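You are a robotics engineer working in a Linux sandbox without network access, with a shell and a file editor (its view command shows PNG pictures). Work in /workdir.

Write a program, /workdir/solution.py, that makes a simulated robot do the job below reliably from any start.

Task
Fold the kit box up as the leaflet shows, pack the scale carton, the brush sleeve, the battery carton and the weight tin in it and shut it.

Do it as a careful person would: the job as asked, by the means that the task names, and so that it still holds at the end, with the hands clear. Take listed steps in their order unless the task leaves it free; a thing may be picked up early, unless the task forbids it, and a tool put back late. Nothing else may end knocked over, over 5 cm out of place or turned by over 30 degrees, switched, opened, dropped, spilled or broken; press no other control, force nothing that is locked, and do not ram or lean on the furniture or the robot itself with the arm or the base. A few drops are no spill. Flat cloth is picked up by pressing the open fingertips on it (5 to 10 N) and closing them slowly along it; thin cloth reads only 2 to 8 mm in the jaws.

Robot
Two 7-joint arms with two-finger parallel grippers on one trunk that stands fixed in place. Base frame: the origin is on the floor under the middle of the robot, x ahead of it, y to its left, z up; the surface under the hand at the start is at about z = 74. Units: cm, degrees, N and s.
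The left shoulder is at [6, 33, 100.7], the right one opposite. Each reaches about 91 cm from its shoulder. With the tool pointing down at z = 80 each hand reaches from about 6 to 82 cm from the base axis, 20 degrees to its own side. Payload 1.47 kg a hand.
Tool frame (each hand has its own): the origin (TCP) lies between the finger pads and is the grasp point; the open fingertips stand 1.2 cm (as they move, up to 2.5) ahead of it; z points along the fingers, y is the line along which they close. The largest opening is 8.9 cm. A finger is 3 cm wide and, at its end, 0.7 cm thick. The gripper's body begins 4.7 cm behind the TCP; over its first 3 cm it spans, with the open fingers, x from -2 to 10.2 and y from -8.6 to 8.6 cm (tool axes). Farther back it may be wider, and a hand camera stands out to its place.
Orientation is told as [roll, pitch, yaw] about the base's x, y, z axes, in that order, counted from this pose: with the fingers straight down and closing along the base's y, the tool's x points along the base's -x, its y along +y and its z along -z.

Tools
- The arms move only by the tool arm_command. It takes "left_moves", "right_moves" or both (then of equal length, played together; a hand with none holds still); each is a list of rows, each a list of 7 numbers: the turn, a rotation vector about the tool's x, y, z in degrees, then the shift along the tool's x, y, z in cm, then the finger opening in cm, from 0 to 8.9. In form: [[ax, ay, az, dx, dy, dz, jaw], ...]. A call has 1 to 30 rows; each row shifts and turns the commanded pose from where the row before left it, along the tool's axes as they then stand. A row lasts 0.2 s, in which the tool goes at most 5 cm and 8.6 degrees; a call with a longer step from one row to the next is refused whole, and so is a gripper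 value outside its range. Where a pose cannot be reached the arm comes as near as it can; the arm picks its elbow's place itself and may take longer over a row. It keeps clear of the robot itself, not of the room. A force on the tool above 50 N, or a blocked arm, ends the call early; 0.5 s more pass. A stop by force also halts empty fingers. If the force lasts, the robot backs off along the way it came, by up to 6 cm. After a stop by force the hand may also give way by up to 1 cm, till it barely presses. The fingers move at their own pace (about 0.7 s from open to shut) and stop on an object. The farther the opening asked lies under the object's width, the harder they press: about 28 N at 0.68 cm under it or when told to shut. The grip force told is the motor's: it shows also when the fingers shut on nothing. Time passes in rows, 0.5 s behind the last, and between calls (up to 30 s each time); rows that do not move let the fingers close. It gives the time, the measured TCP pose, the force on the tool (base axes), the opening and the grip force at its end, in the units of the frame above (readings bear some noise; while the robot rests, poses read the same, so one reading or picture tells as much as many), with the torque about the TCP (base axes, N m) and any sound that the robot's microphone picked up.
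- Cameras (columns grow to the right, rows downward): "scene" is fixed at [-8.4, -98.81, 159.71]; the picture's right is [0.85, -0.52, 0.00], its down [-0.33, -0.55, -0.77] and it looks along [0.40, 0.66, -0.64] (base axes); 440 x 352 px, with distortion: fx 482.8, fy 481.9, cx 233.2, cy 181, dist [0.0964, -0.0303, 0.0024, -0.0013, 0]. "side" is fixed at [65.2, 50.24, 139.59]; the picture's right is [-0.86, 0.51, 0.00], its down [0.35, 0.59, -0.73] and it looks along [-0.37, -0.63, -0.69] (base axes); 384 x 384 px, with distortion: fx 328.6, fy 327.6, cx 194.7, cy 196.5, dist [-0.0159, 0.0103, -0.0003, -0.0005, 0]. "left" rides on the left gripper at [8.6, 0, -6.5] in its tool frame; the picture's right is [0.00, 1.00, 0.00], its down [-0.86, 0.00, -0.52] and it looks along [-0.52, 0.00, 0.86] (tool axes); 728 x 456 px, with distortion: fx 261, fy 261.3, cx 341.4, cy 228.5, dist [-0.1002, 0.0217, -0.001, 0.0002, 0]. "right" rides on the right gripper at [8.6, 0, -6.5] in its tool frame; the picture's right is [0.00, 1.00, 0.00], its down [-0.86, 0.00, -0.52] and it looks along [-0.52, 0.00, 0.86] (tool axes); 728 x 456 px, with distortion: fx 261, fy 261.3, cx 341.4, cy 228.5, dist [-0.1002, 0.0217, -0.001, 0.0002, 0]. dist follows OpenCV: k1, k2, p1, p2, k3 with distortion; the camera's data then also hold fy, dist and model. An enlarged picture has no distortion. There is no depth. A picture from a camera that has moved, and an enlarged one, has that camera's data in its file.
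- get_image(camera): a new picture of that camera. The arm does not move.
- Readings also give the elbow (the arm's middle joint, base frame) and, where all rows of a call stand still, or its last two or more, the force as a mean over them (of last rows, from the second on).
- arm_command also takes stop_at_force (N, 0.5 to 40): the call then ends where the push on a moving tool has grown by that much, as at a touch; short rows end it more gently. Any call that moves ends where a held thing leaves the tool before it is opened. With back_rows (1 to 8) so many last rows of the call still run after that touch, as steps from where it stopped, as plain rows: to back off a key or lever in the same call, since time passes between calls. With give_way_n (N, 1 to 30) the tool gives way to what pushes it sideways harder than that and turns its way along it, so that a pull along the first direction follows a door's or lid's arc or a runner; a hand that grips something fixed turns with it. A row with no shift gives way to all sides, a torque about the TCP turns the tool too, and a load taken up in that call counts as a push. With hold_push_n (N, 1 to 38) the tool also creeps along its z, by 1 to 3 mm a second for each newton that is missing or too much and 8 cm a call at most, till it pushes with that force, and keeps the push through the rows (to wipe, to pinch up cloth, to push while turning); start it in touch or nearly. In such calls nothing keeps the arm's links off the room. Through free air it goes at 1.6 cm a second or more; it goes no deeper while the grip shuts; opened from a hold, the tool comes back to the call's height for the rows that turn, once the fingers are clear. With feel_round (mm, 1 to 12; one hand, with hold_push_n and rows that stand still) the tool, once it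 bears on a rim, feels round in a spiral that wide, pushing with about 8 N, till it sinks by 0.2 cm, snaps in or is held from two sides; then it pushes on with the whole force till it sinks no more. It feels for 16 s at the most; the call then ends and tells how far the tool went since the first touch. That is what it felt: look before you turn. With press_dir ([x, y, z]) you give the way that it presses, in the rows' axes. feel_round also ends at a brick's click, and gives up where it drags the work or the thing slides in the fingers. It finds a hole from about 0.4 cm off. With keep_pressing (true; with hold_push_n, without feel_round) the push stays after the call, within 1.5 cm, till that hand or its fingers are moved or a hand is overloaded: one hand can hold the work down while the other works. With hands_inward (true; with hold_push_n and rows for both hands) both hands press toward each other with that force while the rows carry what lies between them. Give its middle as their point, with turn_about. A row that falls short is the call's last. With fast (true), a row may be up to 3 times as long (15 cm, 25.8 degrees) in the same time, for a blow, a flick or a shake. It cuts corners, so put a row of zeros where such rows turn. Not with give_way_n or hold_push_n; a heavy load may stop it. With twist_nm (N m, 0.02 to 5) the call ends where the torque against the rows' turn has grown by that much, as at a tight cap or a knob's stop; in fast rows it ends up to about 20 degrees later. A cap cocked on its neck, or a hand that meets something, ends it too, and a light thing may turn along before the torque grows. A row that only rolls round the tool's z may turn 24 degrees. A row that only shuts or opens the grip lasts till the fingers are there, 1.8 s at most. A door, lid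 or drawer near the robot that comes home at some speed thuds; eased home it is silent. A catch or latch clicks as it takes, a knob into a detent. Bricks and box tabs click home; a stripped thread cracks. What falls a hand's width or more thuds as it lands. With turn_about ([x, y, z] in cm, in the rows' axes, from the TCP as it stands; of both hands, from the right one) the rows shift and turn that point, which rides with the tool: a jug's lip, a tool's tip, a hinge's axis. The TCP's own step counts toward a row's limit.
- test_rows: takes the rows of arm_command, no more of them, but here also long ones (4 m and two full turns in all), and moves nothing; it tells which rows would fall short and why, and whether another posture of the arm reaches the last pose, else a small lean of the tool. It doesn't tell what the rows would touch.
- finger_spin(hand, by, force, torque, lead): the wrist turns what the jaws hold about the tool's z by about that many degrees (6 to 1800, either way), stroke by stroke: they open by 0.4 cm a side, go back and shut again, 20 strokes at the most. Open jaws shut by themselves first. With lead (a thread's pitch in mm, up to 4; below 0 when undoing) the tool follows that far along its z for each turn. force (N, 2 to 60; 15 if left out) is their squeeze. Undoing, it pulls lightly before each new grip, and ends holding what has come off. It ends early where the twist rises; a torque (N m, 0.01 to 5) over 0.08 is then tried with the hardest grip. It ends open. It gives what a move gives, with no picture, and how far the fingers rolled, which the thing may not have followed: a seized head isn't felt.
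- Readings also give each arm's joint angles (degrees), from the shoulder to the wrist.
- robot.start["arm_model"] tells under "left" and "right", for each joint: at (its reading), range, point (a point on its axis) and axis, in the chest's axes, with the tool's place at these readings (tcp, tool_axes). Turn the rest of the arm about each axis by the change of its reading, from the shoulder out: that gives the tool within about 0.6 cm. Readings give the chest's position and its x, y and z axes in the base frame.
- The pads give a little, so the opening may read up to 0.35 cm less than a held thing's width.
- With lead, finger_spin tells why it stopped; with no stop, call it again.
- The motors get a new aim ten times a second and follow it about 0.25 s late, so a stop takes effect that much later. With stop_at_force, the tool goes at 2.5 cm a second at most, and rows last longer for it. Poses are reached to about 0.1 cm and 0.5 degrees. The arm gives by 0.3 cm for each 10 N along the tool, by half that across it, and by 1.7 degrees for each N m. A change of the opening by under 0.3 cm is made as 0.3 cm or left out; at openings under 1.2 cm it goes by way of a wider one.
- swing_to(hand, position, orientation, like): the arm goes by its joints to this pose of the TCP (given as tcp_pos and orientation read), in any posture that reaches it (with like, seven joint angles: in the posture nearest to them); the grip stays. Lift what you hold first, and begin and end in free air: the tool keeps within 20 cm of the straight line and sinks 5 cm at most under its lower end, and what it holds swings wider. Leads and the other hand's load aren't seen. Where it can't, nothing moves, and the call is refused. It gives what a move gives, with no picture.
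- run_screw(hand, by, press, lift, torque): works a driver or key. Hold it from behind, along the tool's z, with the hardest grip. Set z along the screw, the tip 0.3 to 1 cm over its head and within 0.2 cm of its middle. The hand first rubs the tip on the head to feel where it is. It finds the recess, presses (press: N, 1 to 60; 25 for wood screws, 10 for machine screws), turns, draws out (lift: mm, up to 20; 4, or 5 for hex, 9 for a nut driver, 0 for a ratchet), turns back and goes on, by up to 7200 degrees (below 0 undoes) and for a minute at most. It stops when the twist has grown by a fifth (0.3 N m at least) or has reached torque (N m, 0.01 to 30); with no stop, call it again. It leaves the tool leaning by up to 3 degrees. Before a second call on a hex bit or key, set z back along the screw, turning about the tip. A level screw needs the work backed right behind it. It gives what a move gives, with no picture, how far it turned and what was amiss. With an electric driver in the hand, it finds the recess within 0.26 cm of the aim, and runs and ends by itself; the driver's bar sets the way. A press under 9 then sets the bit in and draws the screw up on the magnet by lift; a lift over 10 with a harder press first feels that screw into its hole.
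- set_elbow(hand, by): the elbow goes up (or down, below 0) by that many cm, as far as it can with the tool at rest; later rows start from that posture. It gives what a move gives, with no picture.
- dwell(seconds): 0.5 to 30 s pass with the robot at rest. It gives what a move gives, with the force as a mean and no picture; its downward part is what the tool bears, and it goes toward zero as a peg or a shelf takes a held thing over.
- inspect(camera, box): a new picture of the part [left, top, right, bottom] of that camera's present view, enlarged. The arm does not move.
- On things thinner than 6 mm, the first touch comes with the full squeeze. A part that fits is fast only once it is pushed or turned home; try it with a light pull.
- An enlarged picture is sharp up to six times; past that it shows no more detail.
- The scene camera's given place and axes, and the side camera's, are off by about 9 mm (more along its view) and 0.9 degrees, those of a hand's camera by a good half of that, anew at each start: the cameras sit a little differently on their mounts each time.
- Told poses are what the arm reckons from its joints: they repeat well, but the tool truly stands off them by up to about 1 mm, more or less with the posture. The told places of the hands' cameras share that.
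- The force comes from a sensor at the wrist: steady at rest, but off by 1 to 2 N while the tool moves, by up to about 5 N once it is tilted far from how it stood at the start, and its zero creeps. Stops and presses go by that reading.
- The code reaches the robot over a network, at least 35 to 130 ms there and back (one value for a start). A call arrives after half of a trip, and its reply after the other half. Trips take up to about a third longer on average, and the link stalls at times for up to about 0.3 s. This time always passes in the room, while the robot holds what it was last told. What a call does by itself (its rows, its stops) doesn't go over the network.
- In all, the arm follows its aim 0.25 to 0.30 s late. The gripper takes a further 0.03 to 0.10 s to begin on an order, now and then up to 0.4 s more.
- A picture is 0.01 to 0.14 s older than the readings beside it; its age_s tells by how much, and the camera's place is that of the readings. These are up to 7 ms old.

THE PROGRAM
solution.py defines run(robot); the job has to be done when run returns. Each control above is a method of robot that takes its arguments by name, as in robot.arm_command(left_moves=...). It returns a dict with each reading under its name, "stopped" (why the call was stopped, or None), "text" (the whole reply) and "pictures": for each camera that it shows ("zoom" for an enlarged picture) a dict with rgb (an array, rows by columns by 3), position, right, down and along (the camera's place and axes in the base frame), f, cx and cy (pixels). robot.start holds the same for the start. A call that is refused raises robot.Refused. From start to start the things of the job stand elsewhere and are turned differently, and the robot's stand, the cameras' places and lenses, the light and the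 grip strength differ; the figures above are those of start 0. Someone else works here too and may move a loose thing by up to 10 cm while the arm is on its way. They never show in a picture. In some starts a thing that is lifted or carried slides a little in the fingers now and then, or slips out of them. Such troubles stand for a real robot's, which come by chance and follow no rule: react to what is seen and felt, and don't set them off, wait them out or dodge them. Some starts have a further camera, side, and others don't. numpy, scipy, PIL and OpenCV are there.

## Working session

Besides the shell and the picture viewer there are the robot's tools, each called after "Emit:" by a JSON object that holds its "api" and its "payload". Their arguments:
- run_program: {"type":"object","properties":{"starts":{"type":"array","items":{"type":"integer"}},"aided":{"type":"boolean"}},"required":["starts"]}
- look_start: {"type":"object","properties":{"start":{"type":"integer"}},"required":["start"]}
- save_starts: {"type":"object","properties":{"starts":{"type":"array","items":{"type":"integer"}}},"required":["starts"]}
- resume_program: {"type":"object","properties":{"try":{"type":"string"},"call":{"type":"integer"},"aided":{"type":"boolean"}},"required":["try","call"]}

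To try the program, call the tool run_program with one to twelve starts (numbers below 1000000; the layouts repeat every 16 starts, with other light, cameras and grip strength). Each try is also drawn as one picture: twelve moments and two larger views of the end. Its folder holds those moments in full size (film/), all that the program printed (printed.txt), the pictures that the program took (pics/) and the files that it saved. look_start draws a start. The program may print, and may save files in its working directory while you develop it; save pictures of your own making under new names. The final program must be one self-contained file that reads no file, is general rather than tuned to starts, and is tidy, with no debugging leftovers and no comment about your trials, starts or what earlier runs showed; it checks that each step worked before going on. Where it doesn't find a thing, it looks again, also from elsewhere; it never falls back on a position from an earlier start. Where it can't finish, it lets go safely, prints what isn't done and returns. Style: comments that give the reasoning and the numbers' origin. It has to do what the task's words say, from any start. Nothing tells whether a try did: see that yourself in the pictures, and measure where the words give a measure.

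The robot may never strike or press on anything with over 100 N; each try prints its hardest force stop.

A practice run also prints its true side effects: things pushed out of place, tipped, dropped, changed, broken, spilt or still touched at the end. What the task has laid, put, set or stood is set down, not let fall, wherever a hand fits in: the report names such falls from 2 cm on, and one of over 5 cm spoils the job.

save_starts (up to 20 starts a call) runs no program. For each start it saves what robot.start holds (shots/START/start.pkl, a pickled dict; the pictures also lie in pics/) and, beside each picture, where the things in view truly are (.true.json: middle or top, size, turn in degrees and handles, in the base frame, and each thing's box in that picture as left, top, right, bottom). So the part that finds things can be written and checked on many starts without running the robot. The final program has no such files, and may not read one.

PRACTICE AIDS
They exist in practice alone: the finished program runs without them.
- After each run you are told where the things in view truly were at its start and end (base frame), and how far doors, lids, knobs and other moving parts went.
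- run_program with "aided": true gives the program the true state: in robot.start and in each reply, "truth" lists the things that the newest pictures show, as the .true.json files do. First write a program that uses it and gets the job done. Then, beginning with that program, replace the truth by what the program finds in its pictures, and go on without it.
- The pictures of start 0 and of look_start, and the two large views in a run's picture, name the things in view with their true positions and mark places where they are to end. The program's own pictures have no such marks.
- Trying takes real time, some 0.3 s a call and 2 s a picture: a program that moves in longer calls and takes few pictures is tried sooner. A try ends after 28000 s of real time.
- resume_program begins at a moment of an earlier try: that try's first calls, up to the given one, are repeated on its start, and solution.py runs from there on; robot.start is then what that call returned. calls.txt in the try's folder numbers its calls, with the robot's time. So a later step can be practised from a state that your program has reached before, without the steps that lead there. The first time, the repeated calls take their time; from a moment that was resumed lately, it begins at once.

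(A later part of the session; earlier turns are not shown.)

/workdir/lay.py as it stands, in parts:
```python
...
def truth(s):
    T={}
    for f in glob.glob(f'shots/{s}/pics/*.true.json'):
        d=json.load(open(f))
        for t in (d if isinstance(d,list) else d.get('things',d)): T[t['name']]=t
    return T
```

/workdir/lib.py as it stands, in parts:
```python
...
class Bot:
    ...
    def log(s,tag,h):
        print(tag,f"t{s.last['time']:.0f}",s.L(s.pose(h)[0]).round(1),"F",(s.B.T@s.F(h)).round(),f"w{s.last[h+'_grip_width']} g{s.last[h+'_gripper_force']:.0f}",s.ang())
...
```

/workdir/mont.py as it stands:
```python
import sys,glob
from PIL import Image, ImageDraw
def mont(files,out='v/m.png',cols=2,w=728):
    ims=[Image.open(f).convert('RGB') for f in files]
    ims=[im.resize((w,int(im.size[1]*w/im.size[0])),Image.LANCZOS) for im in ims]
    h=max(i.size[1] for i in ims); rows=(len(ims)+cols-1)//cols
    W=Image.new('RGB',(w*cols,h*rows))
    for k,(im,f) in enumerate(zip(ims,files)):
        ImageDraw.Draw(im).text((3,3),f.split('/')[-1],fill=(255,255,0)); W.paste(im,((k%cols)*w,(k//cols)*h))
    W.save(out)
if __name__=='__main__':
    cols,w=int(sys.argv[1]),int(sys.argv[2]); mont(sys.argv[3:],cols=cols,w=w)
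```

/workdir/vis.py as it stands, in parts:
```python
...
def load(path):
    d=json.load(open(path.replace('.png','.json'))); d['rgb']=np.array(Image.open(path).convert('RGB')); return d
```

Emit:
{"api": "run_program", "payload": {"starts": [16,19,22,23,24,25,27,30], "aided": true}}

```text
start 16: the program ran to its end; ended at 31 s after 18 calls; force stops 0; side effects: none; picture: runs/058_start16/film.png
truly, at the start (base frame, cm): kit box middle [37.5, -12.6, 74.1], turned -176.0 degrees; scale carton middle [52.7, 16.9, 75.9], turned -87.0 degrees; kit box inside top [37.5, -12.8, 74.3], turned -176.0 degrees; brush sleeve middle [44.7, 16.5, 75.7], turned -87.0 degrees; battery carton middle [38.6, 17.2, 75.7], turned -87.0 degrees; weight tin middle [32.2, 14.9, 75.8], turned -87.0 degrees; goods board middle [42.7, 16.4, 74.4], turned -87.0 degrees; kit box front wall middle [36.7, -2.3, 74.1], turned to -0.0 degrees (shut 90.0, open 0.0); kit box wall top middle [36.5, 0.7, 74.1], turned to -0.0 degrees (shut 90.0, open 0.0); kit box left front ear middle [49.0, -1.5, 74.1], turned to -0.0 degrees (shut 90.0, open 0.0); kit box inner wall middle [36.3, 3.6, 74.1], turned to -0.0 degrees (shut 90.0, open 0.0); kit box left side middle [49.8, -11.7, 74.1], turned to 0.0 degrees (shut 90.0, open 0.0); kit box right side middle [25.2, -13.5, 74.1], turned to 0.0 degrees (shut 90.0, open 0.0); kit box back wall middle [38.2, -22.9, 74.1], turned to -0.0 degrees (shut 90.0, open 0.0); kit box right front ear middle [24.5, -3.2, 74.1], turned to -0.0 degrees (shut 90.0, open 0.0); kit box left back ear middle [50.5, -22.0, 74.1], turned to 0.0 degrees (shut 90.0, open 0.0)
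truly, at the end (base frame, cm): kit box middle [37.5, -12.6, 74.1], turned -176.0 degrees; scale carton middle [52.7, 16.9, 75.9], turned -87.0 degrees; kit box inside top [37.5, -12.8, 74.3], turned -176.0 degrees; brush sleeve middle [44.7, 16.5, 75.7], turned -87.0 degrees; battery carton middle [38.6, 17.2, 75.7], turned -87.0 degrees; weight tin middle [32.2, 14.9, 75.8], turned -87.0 degrees; kit box lid flap middle [39.5, -42.0, 74.1], turned to 0.0 degrees (shut 90.0, open 0.0); kit box lid middle [38.9, -32.7, 74.1], turned to 0.0 degrees (shut 90.0, open 0.0); kit box right lid wing middle [27.7, -33.8, 74.1], turned to 0.0 degrees (shut 90.0, open 0.0); goods board middle [42.7, 16.4, 74.4], turned -87.0 degrees; kit box left lid wing middle [50.1, -32.2, 74.1], turned to 0.0 degrees (shut 90.0, open 0.0); kit box back wall middle [38.2, -22.9, 74.1], turned to -0.0 degrees (shut 90.0, open 0.0); kit box right back ear middle [25.9, -23.7, 74.1], turned to 0.0 degrees (shut 90.0, open 0.0); kit box inner wall middle [36.3, 3.6, 74.1], turned to -0.0 degrees (shut 90.0, open 0.0); kit box left back ear middle [50.5, -22.0, 74.1], turned to 0.0 degrees (shut 90.0, open 0.0); kit box wall top middle [36.5, 0.7, 74.1], turned to -0.0 degrees (shut 90.0, open 0.0)
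truly, parts that move: kit box front wall turns from 90 (shut) to 0 (open) degrees: -0 at the start, -0 to -0 on the way, -0 at the end; kit box wall top turns from 90 (shut) to 0 (open) degrees: -0 at the start, -0 to -0 on the way, -0 at the end; kit box left front ear turns from 90 (shut) to 0 (open) degrees: -0 at the start, -0 to -0 on the way, -0 at the end; kit box inner wall turns from 90 (shut) to 0 (open) degrees: -0 at the start, -0 to -0 on the way, -0 at the end; kit box left side turns from 90 (shut) to 0 (open) degrees: 0 at the start, 0 to 0 on the way, 0 at the end; kit box right side turns from 90 (shut) to 0 (open) degrees: 0 at the start, 0 to 0 on the way, 0 at the end; kit box back wall turns from 90 (shut) to 0 (open) degrees: -0 at the start, -0 to -0 on the way, -0 at the end; kit box right front ear turns from 90 (shut) to 0 (open) degrees: -0 at the start, -0 to -0 on the way, -0 at the end

start 19: the program ran to its end; ended at 38 s after 19 calls; force stops 0; side effects: none; picture: runs/058_start19/film.png
truly, at the start (base frame, cm): kit box middle [45.6, -14.4, 74.1], turned 151.0 degrees; scale carton middle [43.8, 17.3, 75.9], turned 85.0 degrees; kit box inside top [45.6, -14.5, 74.3], turned 151.0 degrees; brush sleeve middle [51.8, 16.6, 75.7], turned 85.0 degrees; battery carton middle [57.7, 15.1, 75.7], turned 85.0 degrees; weight tin middle [64.3, 16.5, 75.8], turned 85.0 degrees; kit box back wall middle [40.6, -23.4, 74.1], turned to -0.0 degrees (shut 90.0, open 0.0); kit box right side middle [34.9, -8.4, 74.1], turned to -0.0 degrees (shut 90.0, open 0.0); kit box right back ear middle [29.9, -17.3, 74.1], turned to 0.0 degrees (shut 90.0, open 0.0); kit box left side middle [56.4, -20.4, 74.1], turned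 to -0.0 degrees (shut 90.0, open 0.0); kit box left back ear middle [51.4, -29.3, 74.1], turned to 0.0 degrees (shut 90.0, open 0.0); kit box front wall middle [50.7, -5.4, 74.1], turned to -0.0 degrees (shut 90.0, open 0.0); kit box lid middle [35.8, -31.9, 74.1], turned to -0.0 degrees (shut 90.0, open 0.0); kit box wall top middle [52.1, -2.8, 74.1], turned to -0.0 degrees (shut 90.0, open 0.0); kit box right front ear middle [39.9, 0.6, 74.1], turned to -0.0 degrees (shut 90.0, open 0.0); kit box right lid wing middle [25.9, -26.7, 74.1], turned to 0.0 degrees (shut 90.0, open 0.0)
truly, at the end (base frame, cm): kit box middle [45.6, -14.4, 74.1], turned 151.0 degrees; scale carton middle [43.8, 17.3, 75.9], turned 85.0 degrees; kit box inside top [45.6, -14.5, 74.3], turned 151.0 degrees; brush sleeve middle [51.8, 16.6, 75.7], turned 85.0 degrees; battery carton middle [57.7, 15.1, 75.7], turned 85.0 degrees; weight tin middle [64.3, 16.5, 75.8], turned 85.0 degrees; kit box lid flap middle [31.2, -40.1, 74.1], turned to 0.0 degrees (shut 90.0, open 0.0); kit box lid middle [35.8, -31.9, 74.1], turned to -0.0 degrees (shut 90.0, open 0.0); kit box left lid wing middle [45.4, -37.7, 74.1], turned to 0.0 degrees (shut 90.0, open 0.0); kit box right lid wing middle [25.9, -26.7, 74.1], turned to 0.0 degrees (shut 90.0, open 0.0); kit box back wall middle [40.6, -23.4, 74.1], turned to -0.0 degrees (shut 90.0, open 0.0); kit box left back ear middle [51.4, -29.3, 74.1], turned to 0.0 degrees (shut 90.0, open 0.0); goods board middle [53.8, 16.4, 74.4], turned 85.0 degrees; kit box right back ear middle [29.9, -17.3, 74.1], turned to 0.0 degrees (shut 90.0, open 0.0); kit box right front ear middle [39.9, 0.6, 74.1], turned to -0.0 degrees (shut 90.0, open 0.0); kit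 box left side middle [56.4, -20.4, 74.1], turned to -0.0 degrees (shut 90.0, open 0.0)
truly, parts that move: kit box back wall turns from 90 (shut) to 0 (open) degrees: -0 at the start, -0 to -0 on the way, -0 at the end; kit box right side turns from 90 (shut) to 0 (open) degrees: -0 at the start, -0 to -0 on the way, -0 at the end; kit box right back ear turns from 90 (shut) to 0 (open) degrees: 0 at the start, 0 to 0 on the way, 0 at the end; kit box left side turns from 90 (shut) to 0 (open) degrees: -0 at the start, -0 to -0 on the way, -0 at the end; kit box left back ear turns from 90 (shut) to 0 (open) degrees: 0 at the start, 0 to 0 on the way, 0 at the end; kit box front wall turns from 90 (shut) to 0 (open) degrees: -0 at the start, -0 to -0 on the way, -0 at the end; kit box lid turns from 90 (shut) to 0 (open) degrees: -0 at the start, -0 to -0 on the way, -0 at the end; kit box wall top turns from 90 (shut) to 0 (open) degrees: -0 at the start, -0 to -0 on the way, -0 at the end

start 22: the program ran to its end; ended at 14 s after 4 calls; force stops 0; side effects: none; picture: runs/058_start22/film.png
truly, at the start (base frame, cm): kit box middle [35.8, -7.3, 74.1], turned 166.0 degrees; scale carton middle [48.4, 22.2, 75.9], turned -92.0 degrees; kit box inside top [35.8, -7.4, 74.3], turned 166.0 degrees; brush sleeve middle [40.4, 22.4, 75.7], turned -92.0 degrees; battery carton middle [34.5, 23.6, 75.7], turned -92.0 degrees; weight tin middle [27.9, 21.9, 75.8], turned -92.0 degrees; kit box left lid wing middle [41.9, -29.8, 74.1], turned to 0.0 degrees (shut 90.0, open 0.0); kit box left back ear middle [45.3, -20.1, 74.1], turned to 0.0 degrees (shut 90.0, open 0.0); kit box lid middle [31.0, -26.8, 74.1], turned to -0.0 degrees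 (shut 90.0, open 0.0); kit box lid flap middle [28.8, -35.9, 74.1], turned to 0.0 degrees (shut 90.0, open 0.0); kit box back wall middle [33.4, -17.3, 74.1], turned to -0.0 degrees (shut 90.0, open 0.0); kit box left side middle [47.8, -10.2, 74.1], turned to 0.0 degrees (shut 90.0, open 0.0); kit box right lid wing middle [20.1, -24.5, 74.1], turned to 0.0 degrees (shut 90.0, open 0.0); goods board middle [38.4, 22.5, 74.4], turned -92.0 degrees; duster middle [71.8, -39.8, 76.1], its own corners [[65.7, -42.5, 74.1], [62.3, -34.9, 74.4], [73.2, -44.9, 78.2], [77.3, -48.2, 74.1]], 21% lying open; kit box right back ear middle [21.5, -14.3, 74.1], turned to 0.0 degrees (shut 90.0, open 0.0)
truly, at the end (base frame, cm): kit box middle [35.8, -7.3, 74.1], turned 166.0 degrees; scale carton middle [48.4, 22.2, 75.9], turned -92.0 degrees; kit box inside top [35.8, -7.4, 74.3], turned 166.0 degrees; brush sleeve middle [40.4, 22.4, 75.7], turned -92.0 degrees; battery carton middle [34.5, 23.6, 75.7], turned -92.0 degrees; weight tin middle [27.9, 21.9, 75.8], turned -92.0 degrees; kit box left lid wing middle [41.9, -29.8, 74.1], turned to 0.0 degrees (shut 90.0, open 0.0); kit box left back ear middle [45.3, -20.1, 74.1], turned to 0.0 degrees (shut 90.0, open 0.0); goods board middle [38.4, 22.5, 74.4], turned -92.0 degrees; kit box lid middle [31.0, -26.8, 74.1], turned to -0.0 degrees (shut 90.0, open 0.0); kit box lid flap middle [28.8, -35.9, 74.1], turned to 0.0 degrees (shut 90.0, open 0.0); kit box back wall middle [33.4, -17.3, 74.1], turned to -0.0 degrees (shut 90.0, open 0.0); kit box left side middle [47.8, -10.2, 74.1], turned to 0.0 degrees (shut 90.0, open 0.0); kit box inner wall middle [39.7, 8.5, 74.1], turned to -0.0 degrees (shut 90.0, open 0.0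); kit box right lid wing middle [20.1, -24.5, 74.1], turned to 0.0 degrees (shut 90.0, open 0.0); kit box wall top middle [39.0, 5.7, 74.1], turned to -0.0 degrees (shut 90.0, open 0.0)
truly, parts that move: kit box left lid wing turns from 90 (shut) to 0 (open) degrees: 0 at the start, 0 to 0 on the way, 0 at the end; kit box left back ear turns from 90 (shut) to 0 (open) degrees: 0 at the start, 0 to 0 on the way, 0 at the end; kit box lid turns from 90 (shut) to 0 (open) degrees: -0 at the start, -0 to -0 on the way, -0 at the end; kit box lid flap turns from 90 (shut) to 0 (open) degrees: 0 at the start, 0 to 0 on the way, 0 at the end; kit box back wall turns from 90 (shut) to 0 (open) degrees: -0 at the start, -0 to -0 on the way, -0 at the end; kit box left side turns from 90 (shut) to 0 (open) degrees: 0 at the start, 0 to 0 on the way, 0 at the end; kit box right lid wing turns from 90 (shut) to 0 (open) degrees: 0 at the start, 0 to 0 on the way, 0 at the end; kit box right back ear turns from 90 (shut) to 0 (open) degrees: 0 at the start, 0 to 0 on the way, 0 at the end
SHORT ["right hand out of reach, approached as far as the arm can: row 10 (row 10: the arm would meet the robot's body; short by 0.1 cm and 3.0 degrees)"]
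short t14 [ 11.4 -20.4  28.2] F [ 0. -0.  0.] w8.89 g0 box=(35.8, -7.3, 166, 0)

start 23: the program ran to its end; ended at 29 s after 18 calls; force stops 0; side effects: none; picture: runs/058_start23/film.png
truly, at the start (base frame, cm): kit box middle [46.5, -15.5, 74.1], turned -179.0 degrees; scale carton middle [54.6, 13.2, 75.9], turned -90.0 degrees; kit box inside top [46.5, -15.7, 74.3], turned -179.0 degrees; brush sleeve middle [46.6, 13.2, 75.7], turned -90.0 degrees; battery carton middle [40.6, 14.1, 75.7], turned -90.0 degrees; weight tin middle [34.1, 12.1, 75.8], turned -90.0 degrees; kit box right side middle [34.2, -15.7, 74.1], turned to 0.0 degrees (shut 90.0, open 0.0); kit box front wall middle [46.4, -5.2, 74.1], turned to -0.0 degrees (shut 90.0, open 0.0); kit box back wall middle [46.7, -25.9, 74.1], turned to -0.0 degrees (shut 90.0, open 0.0); goods board middle [44.6, 13.2, 74.4], turned -90.0 degrees; kit box wall top middle [46.3, -2.2, 74.1], turned to -0.0 degrees (shut 90.0, open 0.0); kit box right front ear middle [34.1, -5.5, 74.1], turned to -0.0 degrees (shut 90.0, open 0.0); kit box right back ear middle [34.4, -26.0, 74.1], turned to 0.0 degrees (shut 90.0, open 0.0); kit box left side middle [58.9, -15.4, 74.1], turned to 0.0 degrees (shut 90.0, open 0.0); kit box inner wall middle [46.3, 0.7, 74.1], turned to -0.0 degrees (shut 90.0, open 0.0); kit box left front ear middle [58.7, -5.1, 74.1], turned to -0.0 degrees (shut 90.0, open 0.0)
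truly, at the end (base frame, cm): kit box middle [46.5, -15.5, 74.1], turned -179.0 degrees; scale carton middle [54.6, 13.2, 75.9], turned -90.0 degrees; kit box inside top [46.5, -15.7, 74.3], turned -179.0 degrees; brush sleeve middle [46.6, 13.2, 75.7], turned -90.0 degrees; battery carton middle [40.6, 14.1, 75.7], turned -90.0 degrees; weight tin middle [34.1, 12.1, 75.8], turned -90.0 degrees; kit box right lid wing middle [35.6, -36.2, 74.1], turned to 0.0 degrees (shut 90.0, open 0.0); kit box lid flap middle [47.0, -45.0, 74.1], turned to 0.0 degrees (shut 90.0, open 0.0); kit box lid middle [46.8, -35.7, 74.1], turned to 0.0 degrees (shut 90.0, open 0.0); kit box right back ear middle [34.4, -26.0, 74.1], turned to 0.0 degrees (shut 90.0, open 0.0); goods board middle [44.6, 13.2, 74.4], turned -90.0 degrees; kit box back wall middle [46.7, -25.9, 74.1], turned to -0.0 degrees (shut 90.0, open 0.0); kit box left lid wing middle [58.1, -35.8, 74.1], turned to 0.0 degrees (shut 90.0, open 0.0); kit box right side middle [34.2, -15.7, 74.1], turned to 0.0 degrees (shut 90.0, open 0.0); kit box left back ear middle [59.0, -25.6, 74.1], turned to 0.0 degrees (shut 90.0, open 0.0); kit box inner wall middle [46.3, 0.7, 74.1], turned to -0.0 degrees (shut 90.0, open 0.0)
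truly, parts that move: kit box right side turns from 90 (shut) to 0 (open) degrees: 0 at the start, 0 to 0 on the way, 0 at the end; kit box front wall turns from 90 (shut) to 0 (open) degrees: -0 at the start, -0 to -0 on the way, -0 at the end; kit box back wall turns from 90 (shut) to 0 (open) degrees: -0 at the start, -0 to -0 on the way, -0 at the end; kit box wall top turns from 90 (shut) to 0 (open) degrees: -0 at the start, -0 to -0 on the way, -0 at the end; kit box right front ear turns from 90 (shut) to 0 (open) degrees: -0 at the start, -0 to -0 on the way, -0 at the end; kit box right back ear turns from 90 (shut) to 0 (open) degrees: 0 at the start, 0 to 0 on the way, 0 at the end; kit box left side turns from 90 (shut) to 0 (open) degrees: 0 at the start, 0 to 0 on the way, 0 at the end; kit box inner wall turns from 90 (shut) to 0 (open) degrees: -0 at the start, -0 to -0 on the way, -0 at the end

start 24: the program ran to its end; ended at 30 s after 18 calls; force stops 0; side effects: none; picture: runs/058_start24/film.png
truly, at the start (base frame, cm): kit box middle [43.6, -17.0, 74.2], turned -175.0 degrees; scale carton middle [50.5, 17.6, 75.9], turned -88.0 degrees; kit box inside top [43.6, -17.2, 74.3], turned -175.0 degrees; brush sleeve middle [42.5, 17.3, 75.7], turned -88.0 degrees; battery carton middle [36.5, 18.0, 75.7], turned -88.0 degrees; weight tin middle [30.0, 15.8, 75.8], turned -88.0 degrees; goods board middle [40.5, 17.2, 74.4], turned -88.0 degrees; kit box front wall middle [42.7, -6.7, 74.1], turned to -0.0 degrees (shut 90.0, open 0.0); kit box back wall middle [44.5, -27.3, 74.2], turned to 0.0 degrees (shut 90.0, open 0.0); kit box wall top middle [42.4, -3.7, 74.1], turned to 0.0 degrees (shut 90.0, open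 0.0); kit box right side middle [31.3, -18.1, 74.2], turned to -0.0 degrees (shut 90.0, open 0.0); kit box left side middle [55.9, -15.9, 74.2], turned to -0.0 degrees (shut 90.0, open 0.0); kit box inner wall middle [42.2, -0.8, 74.1], turned to 0.0 degrees (shut 90.0, open 0.0); kit box right front ear middle [30.4, -7.9, 74.2], turned to -0.0 degrees (shut 90.0, open 0.0); kit box left front ear middle [54.9, -5.7, 74.2], turned to -0.0 degrees (shut 90.0, open 0.0); leaflet middle [69.9, -14.3, 87.3], turned -94.0 degrees
truly, at the end (base frame, cm): kit box middle [43.6, -17.0, 74.2], turned -175.0 degrees; scale carton middle [50.5, 17.6, 75.9], turned -88.0 degrees; kit box inside top [43.6, -17.2, 74.3], turned -175.0 degrees; brush sleeve middle [42.5, 17.3, 75.7], turned -88.0 degrees; battery carton middle [36.5, 18.0, 75.7], turned -88.0 degrees; weight tin middle [30.0, 15.8, 75.8], turned -88.0 degrees; kit box right lid wing middle [34.3, -38.4, 74.2], turned to 0.0 degrees (shut 90.0, open 0.0); kit box lid middle [45.4, -37.1, 74.2], turned to -0.0 degrees (shut 90.0, open 0.0); goods board middle [40.5, 17.2, 74.4], turned -88.0 degrees; kit box lid flap middle [46.3, -46.4, 74.2], turned to 0.0 degrees (shut 90.0, open 0.0); kit box right back ear middle [32.3, -28.3, 74.1], turned to 0.0 degrees (shut 90.0, open 0.0); kit box back wall middle [44.5, -27.3, 74.2], turned to 0.0 degrees (shut 90.0, open 0.0); kit box left lid wing middle [56.6, -36.4, 74.2], turned to 0.0 degrees (shut 90.0, open 0.0); kit box right side middle [31.3, -18.1, 74.2], turned to -0.0 degrees (shut 90.0, open 0.0); kit box left back ear middle [56.8, -26.1, 74.1], turned to 0.0 degrees (shut 90.0, open 0.0); kit box inner wall middle [42.2, -0.8, 74.1], turned to 0.0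 degrees (shut 90.0, open 0.0)
truly, parts that move: kit box front wall turns from 90 (shut) to 0 (open) degrees: -0 at the start, -0 to -0 on the way, -0 at the end; kit box back wall turns from 90 (shut) to 0 (open) degrees: 0 at the start, 0 to 0 on the way, 0 at the end; kit box wall top turns from 90 (shut) to 0 (open) degrees: 0 at the start, 0 to 0 on the way, 0 at the end; kit box right side turns from 90 (shut) to 0 (open) degrees: -0 at the start, -0 to -0 on the way, -0 at the end; kit box left side turns from 90 (shut) to 0 (open) degrees: -0 at the start, -0 to -0 on the way, -0 at the end; kit box inner wall turns from 90 (shut) to 0 (open) degrees: 0 at the start, 0 to 0 on the way, 0 at the end; kit box right front ear turns from 90 (shut) to 0 (open) degrees: -0 at the start, -0 to -0 on the way, -0 at the end; kit box left front ear turns from 90 (shut) to 0 (open) degrees: -0 at the start, -0 to -0 on the way, -0 at the end

start 25: the program ran to its end; ended at 33 s after 18 calls; force stops 0; side effects: none; picture: runs/058_start25/film.png
truly, at the start (base frame, cm): kit box middle [49.1, -16.9, 74.1], turned 148.0 degrees; scale carton middle [59.3, 17.5, 75.9], turned -81.0 degrees; kit box inside top [49.0, -17.0, 74.3], turned 148.0 degrees; brush sleeve middle [51.4, 16.2, 75.7], turned -81.0 degrees; battery carton middle [45.3, 16.2, 75.7], turned -81.0 degrees; weight tin middle [39.2, 13.2, 75.8], turned -81.0 degrees; kit box right side middle [38.7, -10.4, 74.1], turned to 0.0 degrees (shut 90.0, open 0.0); goods board middle [49.4, 15.9, 74.4], turned -81.0 degrees; kit box back wall middle [43.7, -25.6, 74.1], turned to -0.0 degrees (shut 90.0, open 0.0); kit box right back ear middle [33.3, -19.1, 74.1], turned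 to 0.0 degrees (shut 90.0, open 0.0); kit box front wall middle [54.6, -8.1, 74.1], turned to -0.0 degrees (shut 90.0, open 0.0); kit box right front ear middle [44.1, -1.7, 74.1], turned to -0.0 degrees (shut 90.0, open 0.0); kit box wall top middle [56.1, -5.5, 74.1], turned to -0.0 degrees (shut 90.0, open 0.0); kit box inner wall middle [57.7, -3.0, 74.1], turned to -0.0 degrees (shut 90.0, open 0.0); kit box left side middle [59.6, -23.3, 74.1], turned to -0.0 degrees (shut 90.0, open 0.0); kit box left back ear middle [54.2, -32.0, 74.1], turned to 0.0 degrees (shut 90.0, open 0.0)
truly, at the end (base frame, cm): kit box middle [49.1, -16.9, 74.1], turned 148.0 degrees; scale carton middle [59.3, 17.5, 75.9], turned -81.0 degrees; kit box inside top [49.0, -17.0, 74.3], turned 148.0 degrees; brush sleeve middle [51.4, 16.2, 75.7], turned -81.0 degrees; battery carton middle [45.3, 16.2, 75.7], turned -81.0 degrees; weight tin middle [39.2, 13.2, 75.8], turned -81.0 degrees; kit box lid flap middle [33.7, -41.9, 74.1], turned to 0.0 degrees (shut 90.0, open 0.0); kit box lid middle [38.6, -34.0, 74.1], turned to -0.0 degrees (shut 90.0, open 0.0); kit box left lid wing middle [47.9, -40.1, 74.1], turned to 0.0 degrees (shut 90.0, open 0.0); kit box right lid wing middle [28.8, -28.4, 74.1], turned to 0.0 degrees (shut 90.0, open 0.0); goods board middle [49.4, 15.9, 74.4], turned -81.0 degrees; kit box back wall middle [43.7, -25.6, 74.1], turned to -0.0 degrees (shut 90.0, open 0.0); kit box left back ear middle [54.2, -32.0, 74.1], turned to 0.0 degrees (shut 90.0, open 0.0); kit box right back ear middle [33.3, -19.1, 74.1], turned to 0.0 degrees (shut 90.0, open 0.0); kit box left side middle [59.6, -23.3, 74.1], turned to -0.0 degrees (shut 90.0, open 0.0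); kit box right front ear middle [44.1, -1.7, 74.1], turned to -0.0 degrees (shut 90.0, open 0.0)
truly, parts that move: kit box right side turns from 90 (shut) to 0 (open) degrees: 0 at the start, 0 to 0 on the way, 0 at the end; kit box back wall turns from 90 (shut) to 0 (open) degrees: -0 at the start, -0 to -0 on the way, -0 at the end; kit box right back ear turns from 90 (shut) to 0 (open) degrees: 0 at the start, 0 to 0 on the way, 0 at the end; kit box front wall turns from 90 (shut) to 0 (open) degrees: -0 at the start, -0 to -0 on the way, -0 at the end; kit box right front ear turns from 90 (shut) to 0 (open) degrees: -0 at the start, -0 to -0 on the way, -0 at the end; kit box wall top turns from 90 (shut) to 0 (open) degrees: -0 at the start, -0 to -0 on the way, -0 at the end; kit box inner wall turns from 90 (shut) to 0 (open) degrees: -0 at the start, -0 to -0 on the way, -0 at the end; kit box left side turns from 90 (shut) to 0 (open) degrees: -0 at the start, -0 to -0 on the way, -0 at the end

start 27: the program ran to its end; ended at 31 s after 18 calls; force stops 0; side effects: none; picture: runs/058_start27/film.png
truly, at the start (base frame, cm): kit box middle [39.6, -18.1, 74.1], turned -161.0 degrees; scale carton middle [56.2, 13.8, 75.9], turned -88.0 degrees; kit box inside top [39.6, -18.2, 74.3], turned -161.0 degrees; brush sleeve middle [48.2, 13.5, 75.7], turned -88.0 degrees; battery carton middle [42.2, 14.2, 75.7], turned -88.0 degrees; weight tin middle [35.8, 11.9, 75.8], turned -88.0 degrees; kit box left side middle [51.2, -14.0, 74.1], turned to 0.0 degrees (shut 90.0, open 0.0); kit box front wall middle [36.1, -8.3, 74.1], turned to -0.0 degrees (shut 90.0, open 0.0); kit box left front ear middle [47.8, -4.3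, 74.1], turned to -0.0 degrees (shut 90.0, open 0.0); kit box wall top middle [35.2, -5.5, 74.1], turned to -0.0 degrees (shut 90.0, open 0.0); goods board middle [46.2, 13.4, 74.4], turned -88.0 degrees; kit box back wall middle [43.0, -27.8, 74.1], turned to -0.0 degrees (shut 90.0, open 0.0); kit box left back ear middle [54.6, -23.7, 74.1], turned to 0.0 degrees (shut 90.0, open 0.0); kit box inner wall middle [34.2, -2.8, 74.1], turned to -0.0 degrees (shut 90.0, open 0.0); kit box right side middle [28.0, -22.2, 74.1], turned to -0.0 degrees (shut 90.0, open 0.0); kit box right front ear middle [24.6, -12.5, 74.1], turned to -0.0 degrees (shut 90.0, open 0.0)
truly, at the end (base frame, cm): kit box middle [39.6, -18.1, 74.1], turned -161.0 degrees; scale carton middle [56.2, 13.8, 75.9], turned -88.0 degrees; kit box inside top [39.6, -18.2, 74.3], turned -161.0 degrees; brush sleeve middle [48.2, 13.5, 75.7], turned -88.0 degrees; battery carton middle [42.2, 14.2, 75.7], turned -88.0 degrees; weight tin middle [35.8, 11.9, 75.8], turned -88.0 degrees; kit box right lid wing middle [35.8, -41.1, 74.1], turned to 0.0 degrees (shut 90.0, open 0.0); kit box right back ear middle [31.4, -31.8, 74.1], turned to 0.0 degrees (shut 90.0, open 0.0); kit box lid middle [46.2, -37.1, 74.1], turned to 0.0 degrees (shut 90.0, open 0.0); kit box lid flap middle [49.3, -45.9, 74.1], turned to 0.0 degrees (shut 90.0, open 0.0); kit box back wall middle [43.0, -27.8, 74.1], turned to -0.0 degrees (shut 90.0, open 0.0); goods board middle [46.2, 13.4, 74.4], turned -88.0 degrees; kit box right side middle [28.0, -22.2, 74.1], turned to -0.0 degrees (shut 90.0, open 0.0); kit box left lid wing middle [56.9, -33.7, 74.1], turned to 0.0 degrees (shut 90.0, open 0.0); kit box left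 back ear middle [54.6, -23.7, 74.1], turned to 0.0 degrees (shut 90.0, open 0.0); kit box inner wall middle [34.2, -2.8, 74.1], turned to -0.0 degrees (shut 90.0, open 0.0)
truly, parts that move: kit box left side turns from 90 (shut) to 0 (open) degrees: 0 at the start, 0 to 0 on the way, 0 at the end; kit box front wall turns from 90 (shut) to 0 (open) degrees: -0 at the start, -0 to -0 on the way, -0 at the end; kit box left front ear turns from 90 (shut) to 0 (open) degrees: -0 at the start, -0 to -0 on the way, -0 at the end; kit box wall top turns from 90 (shut) to 0 (open) degrees: -0 at the start, -0 to -0 on the way, -0 at the end; kit box back wall turns from 90 (shut) to 0 (open) degrees: -0 at the start, -0 to -0 on the way, -0 at the end; kit box left back ear turns from 90 (shut) to 0 (open) degrees: 0 at the start, 0 to 0 on the way, 0 at the end; kit box inner wall turns from 90 (shut) to 0 (open) degrees: -0 at the start, -0 to -0 on the way, -0 at the end; kit box right side turns from 90 (shut) to 0 (open) degrees: -0 at the start, -0 to -0 on the way, -0 at the end

start 30: the program ran to its end; ended at 5 s after 3 calls; force stops 0; side effects: none; picture: runs/058_start30/film.png
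truly, at the start (base frame, cm): kit box middle [38.4, -25.4, 74.1], turned 172.0 degrees; scale carton middle [40.5, 9.7, 75.9], turned 77.0 degrees; kit box inside top [38.4, -25.6, 74.3], turned 172.0 degrees; brush sleeve middle [48.3, 7.9, 75.7], turned 77.0 degrees; battery carton middle [53.9, 5.5, 75.7], turned 77.0 degrees; weight tin middle [60.6, 6.0, 75.8], turned 77.0 degrees; kit box left back ear middle [49.3, -37.2, 74.1], turned to 0.0 degrees (shut 90.0, open 0.0); kit box left side middle [50.7, -27.0, 74.1], turned to 0.0 degrees (shut 90.0, open 0.0); kit box left lid wing middle [46.9, -47.2, 74.1], turned to 0.0 degrees (shut 90.0, open 0.0); kit box back wall middle [37.1, -35.6, 74.1], turned to -0.0 degrees (shut 90.0, open 0.0); kit box lid middle [35.8, -45.4, 74.1], turned to -0.0 degrees (shut 90.0, open 0.0); kit box left front ear middle [52.0, -16.9, 74.1], turned to -0.0 degrees (shut 90.0, open 0.0); kit box front wall middle [39.8, -15.2, 74.1], turned to -0.0 degrees (shut 90.0, open 0.0); kit box lid flap middle [34.6, -54.6, 74.1], turned to 0.0 degrees (shut 90.0, open 0.0); leaflet middle [77.7, -20.0, 87.3], turned -90.0 degrees; kit box right back ear middle [24.9, -34.0, 74.1], turned to 0.0 degrees (shut 90.0, open 0.0)
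truly, at the end (base frame, cm): kit box middle [38.4, -25.4, 74.1], turned 172.0 degrees; scale carton middle [40.5, 9.7, 75.9], turned 77.0 degrees; kit box inside top [38.4, -25.6, 74.3], turned 172.0 degrees; brush sleeve middle [48.3, 7.9, 75.7], turned 77.0 degrees; battery carton middle [53.9, 5.5, 75.7], turned 77.0 degrees; weight tin middle [60.6, 6.0, 75.8], turned 77.0 degrees; kit box left back ear middle [49.3, -37.2, 74.1], turned to 0.0 degrees (shut 90.0, open 0.0); kit box left side middle [50.7, -27.0, 74.1], turned to 0.0 degrees (shut 90.0, open 0.0); kit box back wall middle [37.1, -35.6, 74.1], turned to -0.0 degrees (shut 90.0, open 0.0); kit box left lid wing middle [46.9, -47.2, 74.1], turned to 0.0 degrees (shut 90.0, open 0.0); kit box left front ear middle [52.0, -16.9, 74.1], turned to -0.0 degrees (shut 90.0, open 0.0); kit box lid middle [35.8, -45.4, 74.1], turned to -0.0 degrees (shut 90.0, open 0.0); kit box front wall middle [39.8, -15.2, 74.1], turned to -0.0 degrees (shut 90.0, open 0.0); kit box wall top middle [40.2, -12.2, 74.1], turned to -0.0 degrees (shut 90.0, open 0.0); kit box right back ear middle [24.9, -34.0, 74.1], turned to 0.0 degrees (shut 90.0, open 0.0); kit box right side middle [26.2, -23.8, 74.1], turned to -0.0 degrees (shut 90.0, open 0.0)
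truly, parts that move: kit box left back ear turns from 90 (shut) to 0 (open) degrees: 0 at the start, 0 to 0 on the way, 0 at the end; kit box left side turns from 90 (shut) to 0 (open) degrees: 0 at the start, 0 to 0 on the way, 0 at the end; kit box left lid wing turns from 90 (shut) to 0 (open) degrees: 0 at the start, 0 to 0 on the way, 0 at the end; kit box back wall turns from 90 (shut) to 0 (open) degrees: -0 at the start, -0 to -0 on the way, -0 at the end; kit box lid turns from 90 (shut) to 0 (open) degrees: -0 at the start, -0 to -0 on the way, -0 at the end; kit box left front ear turns from 90 (shut) to 0 (open) degrees: -0 at the start, -0 to -0 on the way, -0 at the end; kit box front wall turns from 90 (shut) to 0 (open) degrees: -0 at the start, -0 to -0 on the way, -0 at the end; kit box lid flap turns from 90 (shut) to 0 (open) degrees: 0 at the start, 0 to 0 on the way, 0 at the end
SHORT ['right hand out of reach, approached as far as the arm can: row 8 (row 8: joint 7 at its end (1 is at the shoulder); short by 0.5 cm and 8.0 degrees)']
short t5 [11.1 -6.7 24.3] F [-0. -0.  0.] w8.88 g0 box=(38.4, -25.4, 172, 0)
```

```bash
cd /workdir && python3 - <<'E'
import pickle,glob
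st=pickle.load(open('shots/0/start.pkl','rb'))
for h in('left','right'):
    m=st['arm_model'][h]; print(h,[k for k in m]); 
    print(m if h=='right' else '')
for s in range(16):
    st=pickle.load(open(f'shots/{s}/start.pkl','rb')); print(s,st['left_joint angles'],st['right_joint angles'])
for f in sorted(glob.glob('runs/058_start*/*B.pkl'))[:6]:
    p=pickle.load(open(f,'rb')); r=p['read']; print(f,r['left_joint angles'],r['right_joint angles'])
print([k for k in p])
E
```

```text
left ['at', 'range', 'point', 'axis', 'slides', 'tcp', 'tool_axes']

right ['at', 'range', 'point', 'axis', 'slides', 'tcp', 'tool_axes']
{'at': [83.44, -17.45, -49.5, 113.06, -13.27, 78.78, -142.01], 'range': [[-175.0, 175.0], [-116.0, 118.0], [-175.0, 175.0], [-3.0, 181.0], [-175.0, 175.0], [-95.0, 178.0], [-175.0, 175.0]], 'point': [[6.0, -33.0, 0.0], [6.0, -33.0, 0.0], [5.0, -41.73, 27.95], [9.33, -38.95, 28.97], [38.09, -18.81, 29.71], [38.09, -18.81, 29.71], [44.07, -14.12, 20.01]], 'axis': [[0.0, 0.0, 1.0], [-0.9935, 0.1142, 0.0], [-0.0342, -0.2979, 0.954], [-0.5624, 0.7948, 0.228], [0.7735, 0.6031, -0.1945], [-0.6144, 0.789, 0.0029], [-0.0018, 0.0024, -1.0]], 'slides': [False, False, False, False, False, False, False], 'tcp': [44.04, -14.08, 5.03], 'tool_axes': [[-1.0, 0.0014, 0.0018], [0.0014, 1.0, 0.0024], [-0.0018, 0.0024, -1.0]]}
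0 [37.2, -22.8, -15.5, 122.2, -6.1, 79.9, -156.2] [83.4, -17.4, -49.5, 113.1, -13.3, 78.8, -142.0]
1 [38.9, -16.3, -13.9, 114.5, -3.9, 81.4, -153.9] [75.2, -40.5, -44.0, 127.1, -26.9, 85.0, -138.5]
2 [109.3, -42.8, -85.3, 107.8, -43.5, 80.1, -145.0] [94.5, -41.5, -61.9, 121.4, -36.2, 83.0, -134.6]
3 [74.2, -30.4, -53.9, 123.3, -24.8, 77.1, -149.8] [-19.9, 30.9, 47.2, 84.1, -22.9, 75.0, -150.8]
4 [51.8, -36.2, -28.8, 125.5, -16.5, 87.5, -151.3] [86.9, -19.8, -51.9, 113.6, -15.8, 79.4, -140.3]
5 [40.9, -8.5, -12.0, 114.4, -1.8, 73.9, -150.5] [111.1, -42.1, -84.7, 104.4, -42.7, 82.9, -145.4]
6 [-61.9, -45.7, 37.1, 125.9, 25.5, 92.9, 147.3] [104.3, -37.6, -87.8, 110.0, -39.0, 75.5, -151.5]
7 [53.2, -24.0, -27.3, 118.5, -10.8, 83.3, -150.9] [82.5, -24.4, -50.7, 123.5, -19.5, 73.5, -139.9]
8 [39.1, -17.2, -14.8, 120.1, -4.4, 76.6, -154.0] [32.2, -5.9, -2.9, 117.3, -0.3, 68.6, -150.6]
9 [36.5, -25.9, -16.8, 128.6, -7.4, 76.5, -157.1] [83.1, -21.5, -50.4, 120.1, -17.1, 74.7, -140.6]
10 [37.2, -23.3, -16.0, 124.7, -6.4, 77.9, -156.2] [84.6, -25.4, -50.4, 118.1, -19.8, 79.4, -139.0]
11 [39.9, -9.1, -12.5, 122.9, -2.2, 66.0, -151.6] [83.6, -26.4, -48.8, 116.0, -19.7, 82.5, -139.3]
12 [36.3, -25.3, -15.9, 124.1, -6.9, 80.3, -157.1] [42.1, -7.4, -13.0, 118.0, -1.8, 69.3, -150.2]
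13 [75.2, -23.2, -57.9, 118.0, -20.1, 75.7, -155.3] [86.2, -21.3, -51.2, 114.0, -16.8, 80.1, -140.0]
14 [39.9, -11.8, -13.2, 120.3, -2.8, 71.2, -152.1] [-64.3, -38.1, 49.3, 123.0, 28.0, 84.7, 155.3]
15 [36.9, -23.7, -15.6, 122.7, -6.4, 80.2, -156.6] [28.7, -6.0, 0.8, 112.5, 0.1, 73.4, -150.5]
runs/058_start16/leftB.pkl [39.3, 26.2, 9.4, 70.3, -4.6, 83.6, 48.2] [-9.4, -33.0, -5.6, 134.7, -3.3, 77.9, 76.5]
runs/058_start16/rightB.pkl [6.6, -34.5, 2.2, 135.8, 1.3, 78.7, -171.8] [15.3, -6.3, 4.3, 112.0, 0.0, 74.4, 19.7]
runs/058_start19/leftB.pkl [57.3, 26.7, -16.8, 70.4, 7.7, 83.9, 41.5] [19.5, -37.6, -27.0, 134.0, -16.5, 80.9, 89.9]
runs/058_start19/rightB.pkl [35.6, -37.1, -19.5, 135.5, -11.8, 80.3, -158.2] [48.3, -7.4, -26.8, 112.3, -3.6, 74.3, 22.2]
runs/058_start23/leftB.pkl [55.8, 26.7, -14.8, 70.3, 6.7, 83.8, 42.1] [19.6, -37.4, -27.0, 133.7, -16.0, 81.1, 89.9]
runs/058_start23/rightB.pkl [32.9, -36.5, -17.5, 135.6, -10.5, 79.8, -159.4] [47.7, -7.3, -26.2, 112.0, -3.5, 74.5, 22.7]
['position', 'right', 'down', 'along', 'f', 'cx', 'cy', 'fy', 'dist', 'model', 'age_s', 'rgb', 'truth', 'read']
```

```bash
cd /workdir && python3 mont.py 2 728 runs/058_start23/rightB.png runs/058_start24/rightB.png runs/058_start25/leftB.png runs/058_start27/leftA.png
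```

```text
(no output)
```

View /workdir/v/m.png

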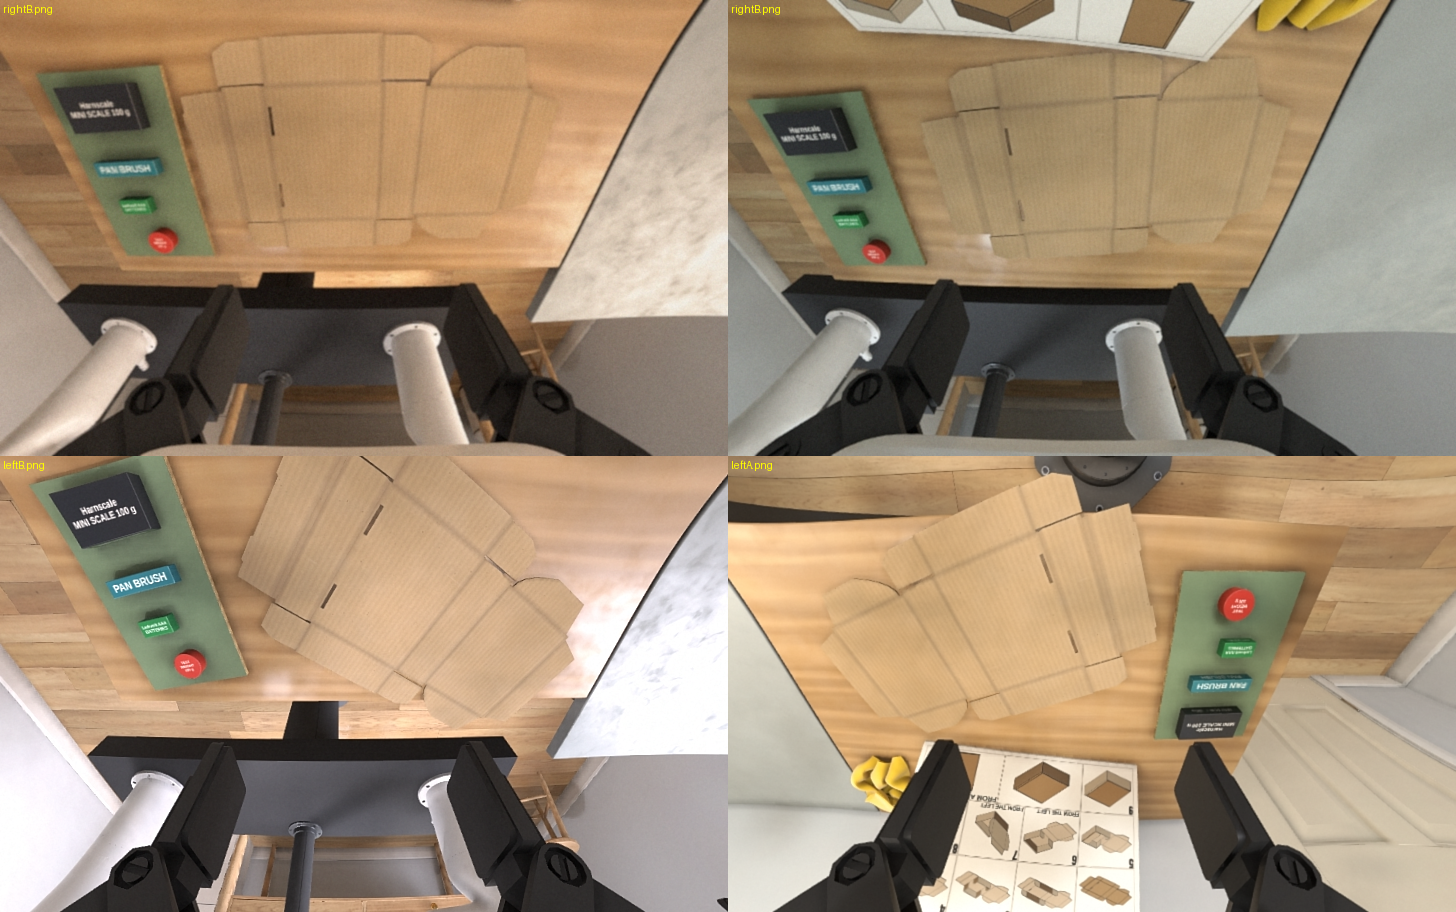

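```bash
cd /workdir && mkdir -p src && cat > src/a_geom.py <<'E'
import re

import cv2
import numpy as np
from scipy.ndimage import gaussian_filter1d, map_coordinates
from scipy.optimize import least_squares
from scipy.spatial.transform import Rotation

TABLE = 74.0
SHOULDER = {'left': np.array([6.0, 33.0]), 'right': np.array([6.0, -33.0])}
U, V, UP = np.eye(3)


def vec(*a):
    return np.array(a, float)


def unit(v):
    return v / np.linalg.norm(v, axis=-1, keepdims=True)


def sin(a):
    return np.sin(np.radians(a))


def cos(a):
    return np.cos(np.radians(a))


def rot(axis, degrees):
    return Rotation.from_rotvec(unit(axis) * np.radians(degrees)).as_matrix()
E
cat > t_flat.py <<'E'
exec(open('src/a_geom.py').read())
import pickle,glob,sys,time
from PIL import Image
class View:
    def __init__(s,p,fix=np.zeros(6)):
        s.p=p; s.rgb=p['rgb']; s.gray=np.log(s.rgb.astype(np.float32).mean(2)+10); s.place(fix)
    def place(s,fix):
        p=s.p; R=np.array([p['right'],p['down'],p['along']]).T
        s.eye=np.array(p['position'])+R@fix[:3]; s.R=R@Rotation.from_rotvec(np.radians(fix[3:])).as_matrix()
    def project(s,P):
        p=s.p; d=(P-s.eye)@s.R; z=np.maximum(d[...,2],1e-3); x,y=d[...,0]/z,d[...,1]/z
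        k1,k2,p1,p2,k3=p.get('dist',[0]*5); r2=np.minimum(x*x+y*y,9); g=1+r2*(k1+r2*(k2+r2*k3))
        return np.stack([p['f']*(x*g+2*p1*x*y+p2*(r2+2*x*x))+p['cx'],p.get('fy',p['f'])*(y*g+p1*(r2+2*y*y)+2*p2*x*y)+p['cy']],-1)
    def sample(s,img,P,border=cv2.BORDER_REPLICATE):
        q=s.project(P).astype(np.float32); return cv2.remap(img,q[...,0],q[...,1],cv2.INTER_LINEAR,borderMode=border)
LINES=[((sg*9.65,-7.3),(sg*9.65,7.3)) for sg in(-1,1)]+[((sg*9.9,v),(sg*14.8,v)) for sg in(-1,1) for v in(-7.33,7.33)]+[((-w,v),(w,v)) for w,v in((9.6,7.65),(9.3,13.33),(9.6,-7.63),(9.1,-12.93),(8.5,-27.2))]+[((sg*9.15,-26.5),(sg*9.15,-13.4)) for sg in(-1,1)]+[((sg*3.5,6.95),(sg*7,6.95)) for sg in(-1,1)]+[((sg*9.8,k*7.7),(sg*9.8,k*13)) for sg in(-1,1) for k in(-1,1)]
def search(views,s=4):
    masks=np.zeros((2,32*s,46*s),np.float32)
    for a,b in LINES:
        pa,pb=[(int(round((v+30)*s)),int(round((u+16)*s))) for u,v in(a,b)]
        cv2.line(masks[int(a[0]==b[0])],pa,pb,1)
    uu,vv=np.meshgrid(np.arange(-34,34,1/s),np.arange(-50,36,1/s),indexing='ij'); best=[]
    for yaw in np.arange(-50,51,1.5):
        B=rot(UP,yaw); P=vec(43,-16,TABLE+0.3)+np.stack([uu,vv,0*uu],-1)@B.T; sc=0
        for w in views:
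            g=w.sample(w.gray,P)
            for k in(0,1):
                a=gaussian_filter1d(gaussian_filter1d(g,0.6*s,axis=k),0.15*s,axis=1-k)
                r=np.clip((np.roll(a,2,1-k)+np.roll(a,-2,1-k))/2-a,-0.04,0.04)
                sc=sc+cv2.matchTemplate(r,masks[k],cv2.TM_CCORR)
        i,j=np.unravel_index(sc.argmax(),sc.shape); best.append((sc.max()/masks.sum()/len(views),*P[i+16*s,j+30*s,:2],yaw))
    best=np.array(best); k=best[:,0].argmax(); return best[k],best[np.abs(best[:,3]-best[k,3])>6,0].max()
if __name__=='__main__':
    from lay import truth
    np.set_printoptions(precision=3,suppress=True)
    for s in range(16):
        st=pickle.load(open(f'shots/{s}/start.pkl','rb')); t=truth(s)['kit box']; t0=time.time()
        b,second=search([View(st['pictures'][c]) for c in('left','right')])
        print(s,b[0].round(4),second.round(4),b[1:]-[*t['centre'][:2],(t['yaw']+360)%360-180],round(time.time()-t0,1))
E
python3 t_flat.py
```

```text
0 0.0157 0.0046 [-0.283  0.456  0.   ] 1.5
1 0.0259 0.0054 [-0.491  0.156  0.5  ] 1.6
2 0.0156 0.005 [ 0.199  0.289 -0.5  ] 1.5
3 0.0064 0.0048 [-0.924 -1.671  0.   ] 1.6
4 0.0121 0.0048 [-0.174  0.57   0.5  ] 1.5
5 0.0112 0.0046 [ 0.337 -0.218 -1.   ] 1.5
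6 0.0087 0.0049 [-0.688 -0.034  0.   ] 1.5
7 0.0107 0.0058 [ 9.254  6.559 -3.   ] 1.5
8 0.0196 0.005 [-0.48  -0.244  0.5  ] 1.5
9 0.0209 0.0069 [-0.376 -0.318  0.   ] 1.5
10 0.0167 0.0057 [ 0.602 -0.424  0.   ] 1.5
11 0.0157 0.0077 [ 0.424 -0.776  0.   ] 1.5
12 0.0158 0.0069 [0.157 0.557 0.5  ] 1.5
13 0.0184 0.0061 [ 0.631 -0.368 -0.5  ] 1.5
14 0.0143 0.0059 [ 0.203 -0.333  0.   ] 1.5
15 0.0176 0.0057 [-0.623  0.202  0.   ] 1.5
```

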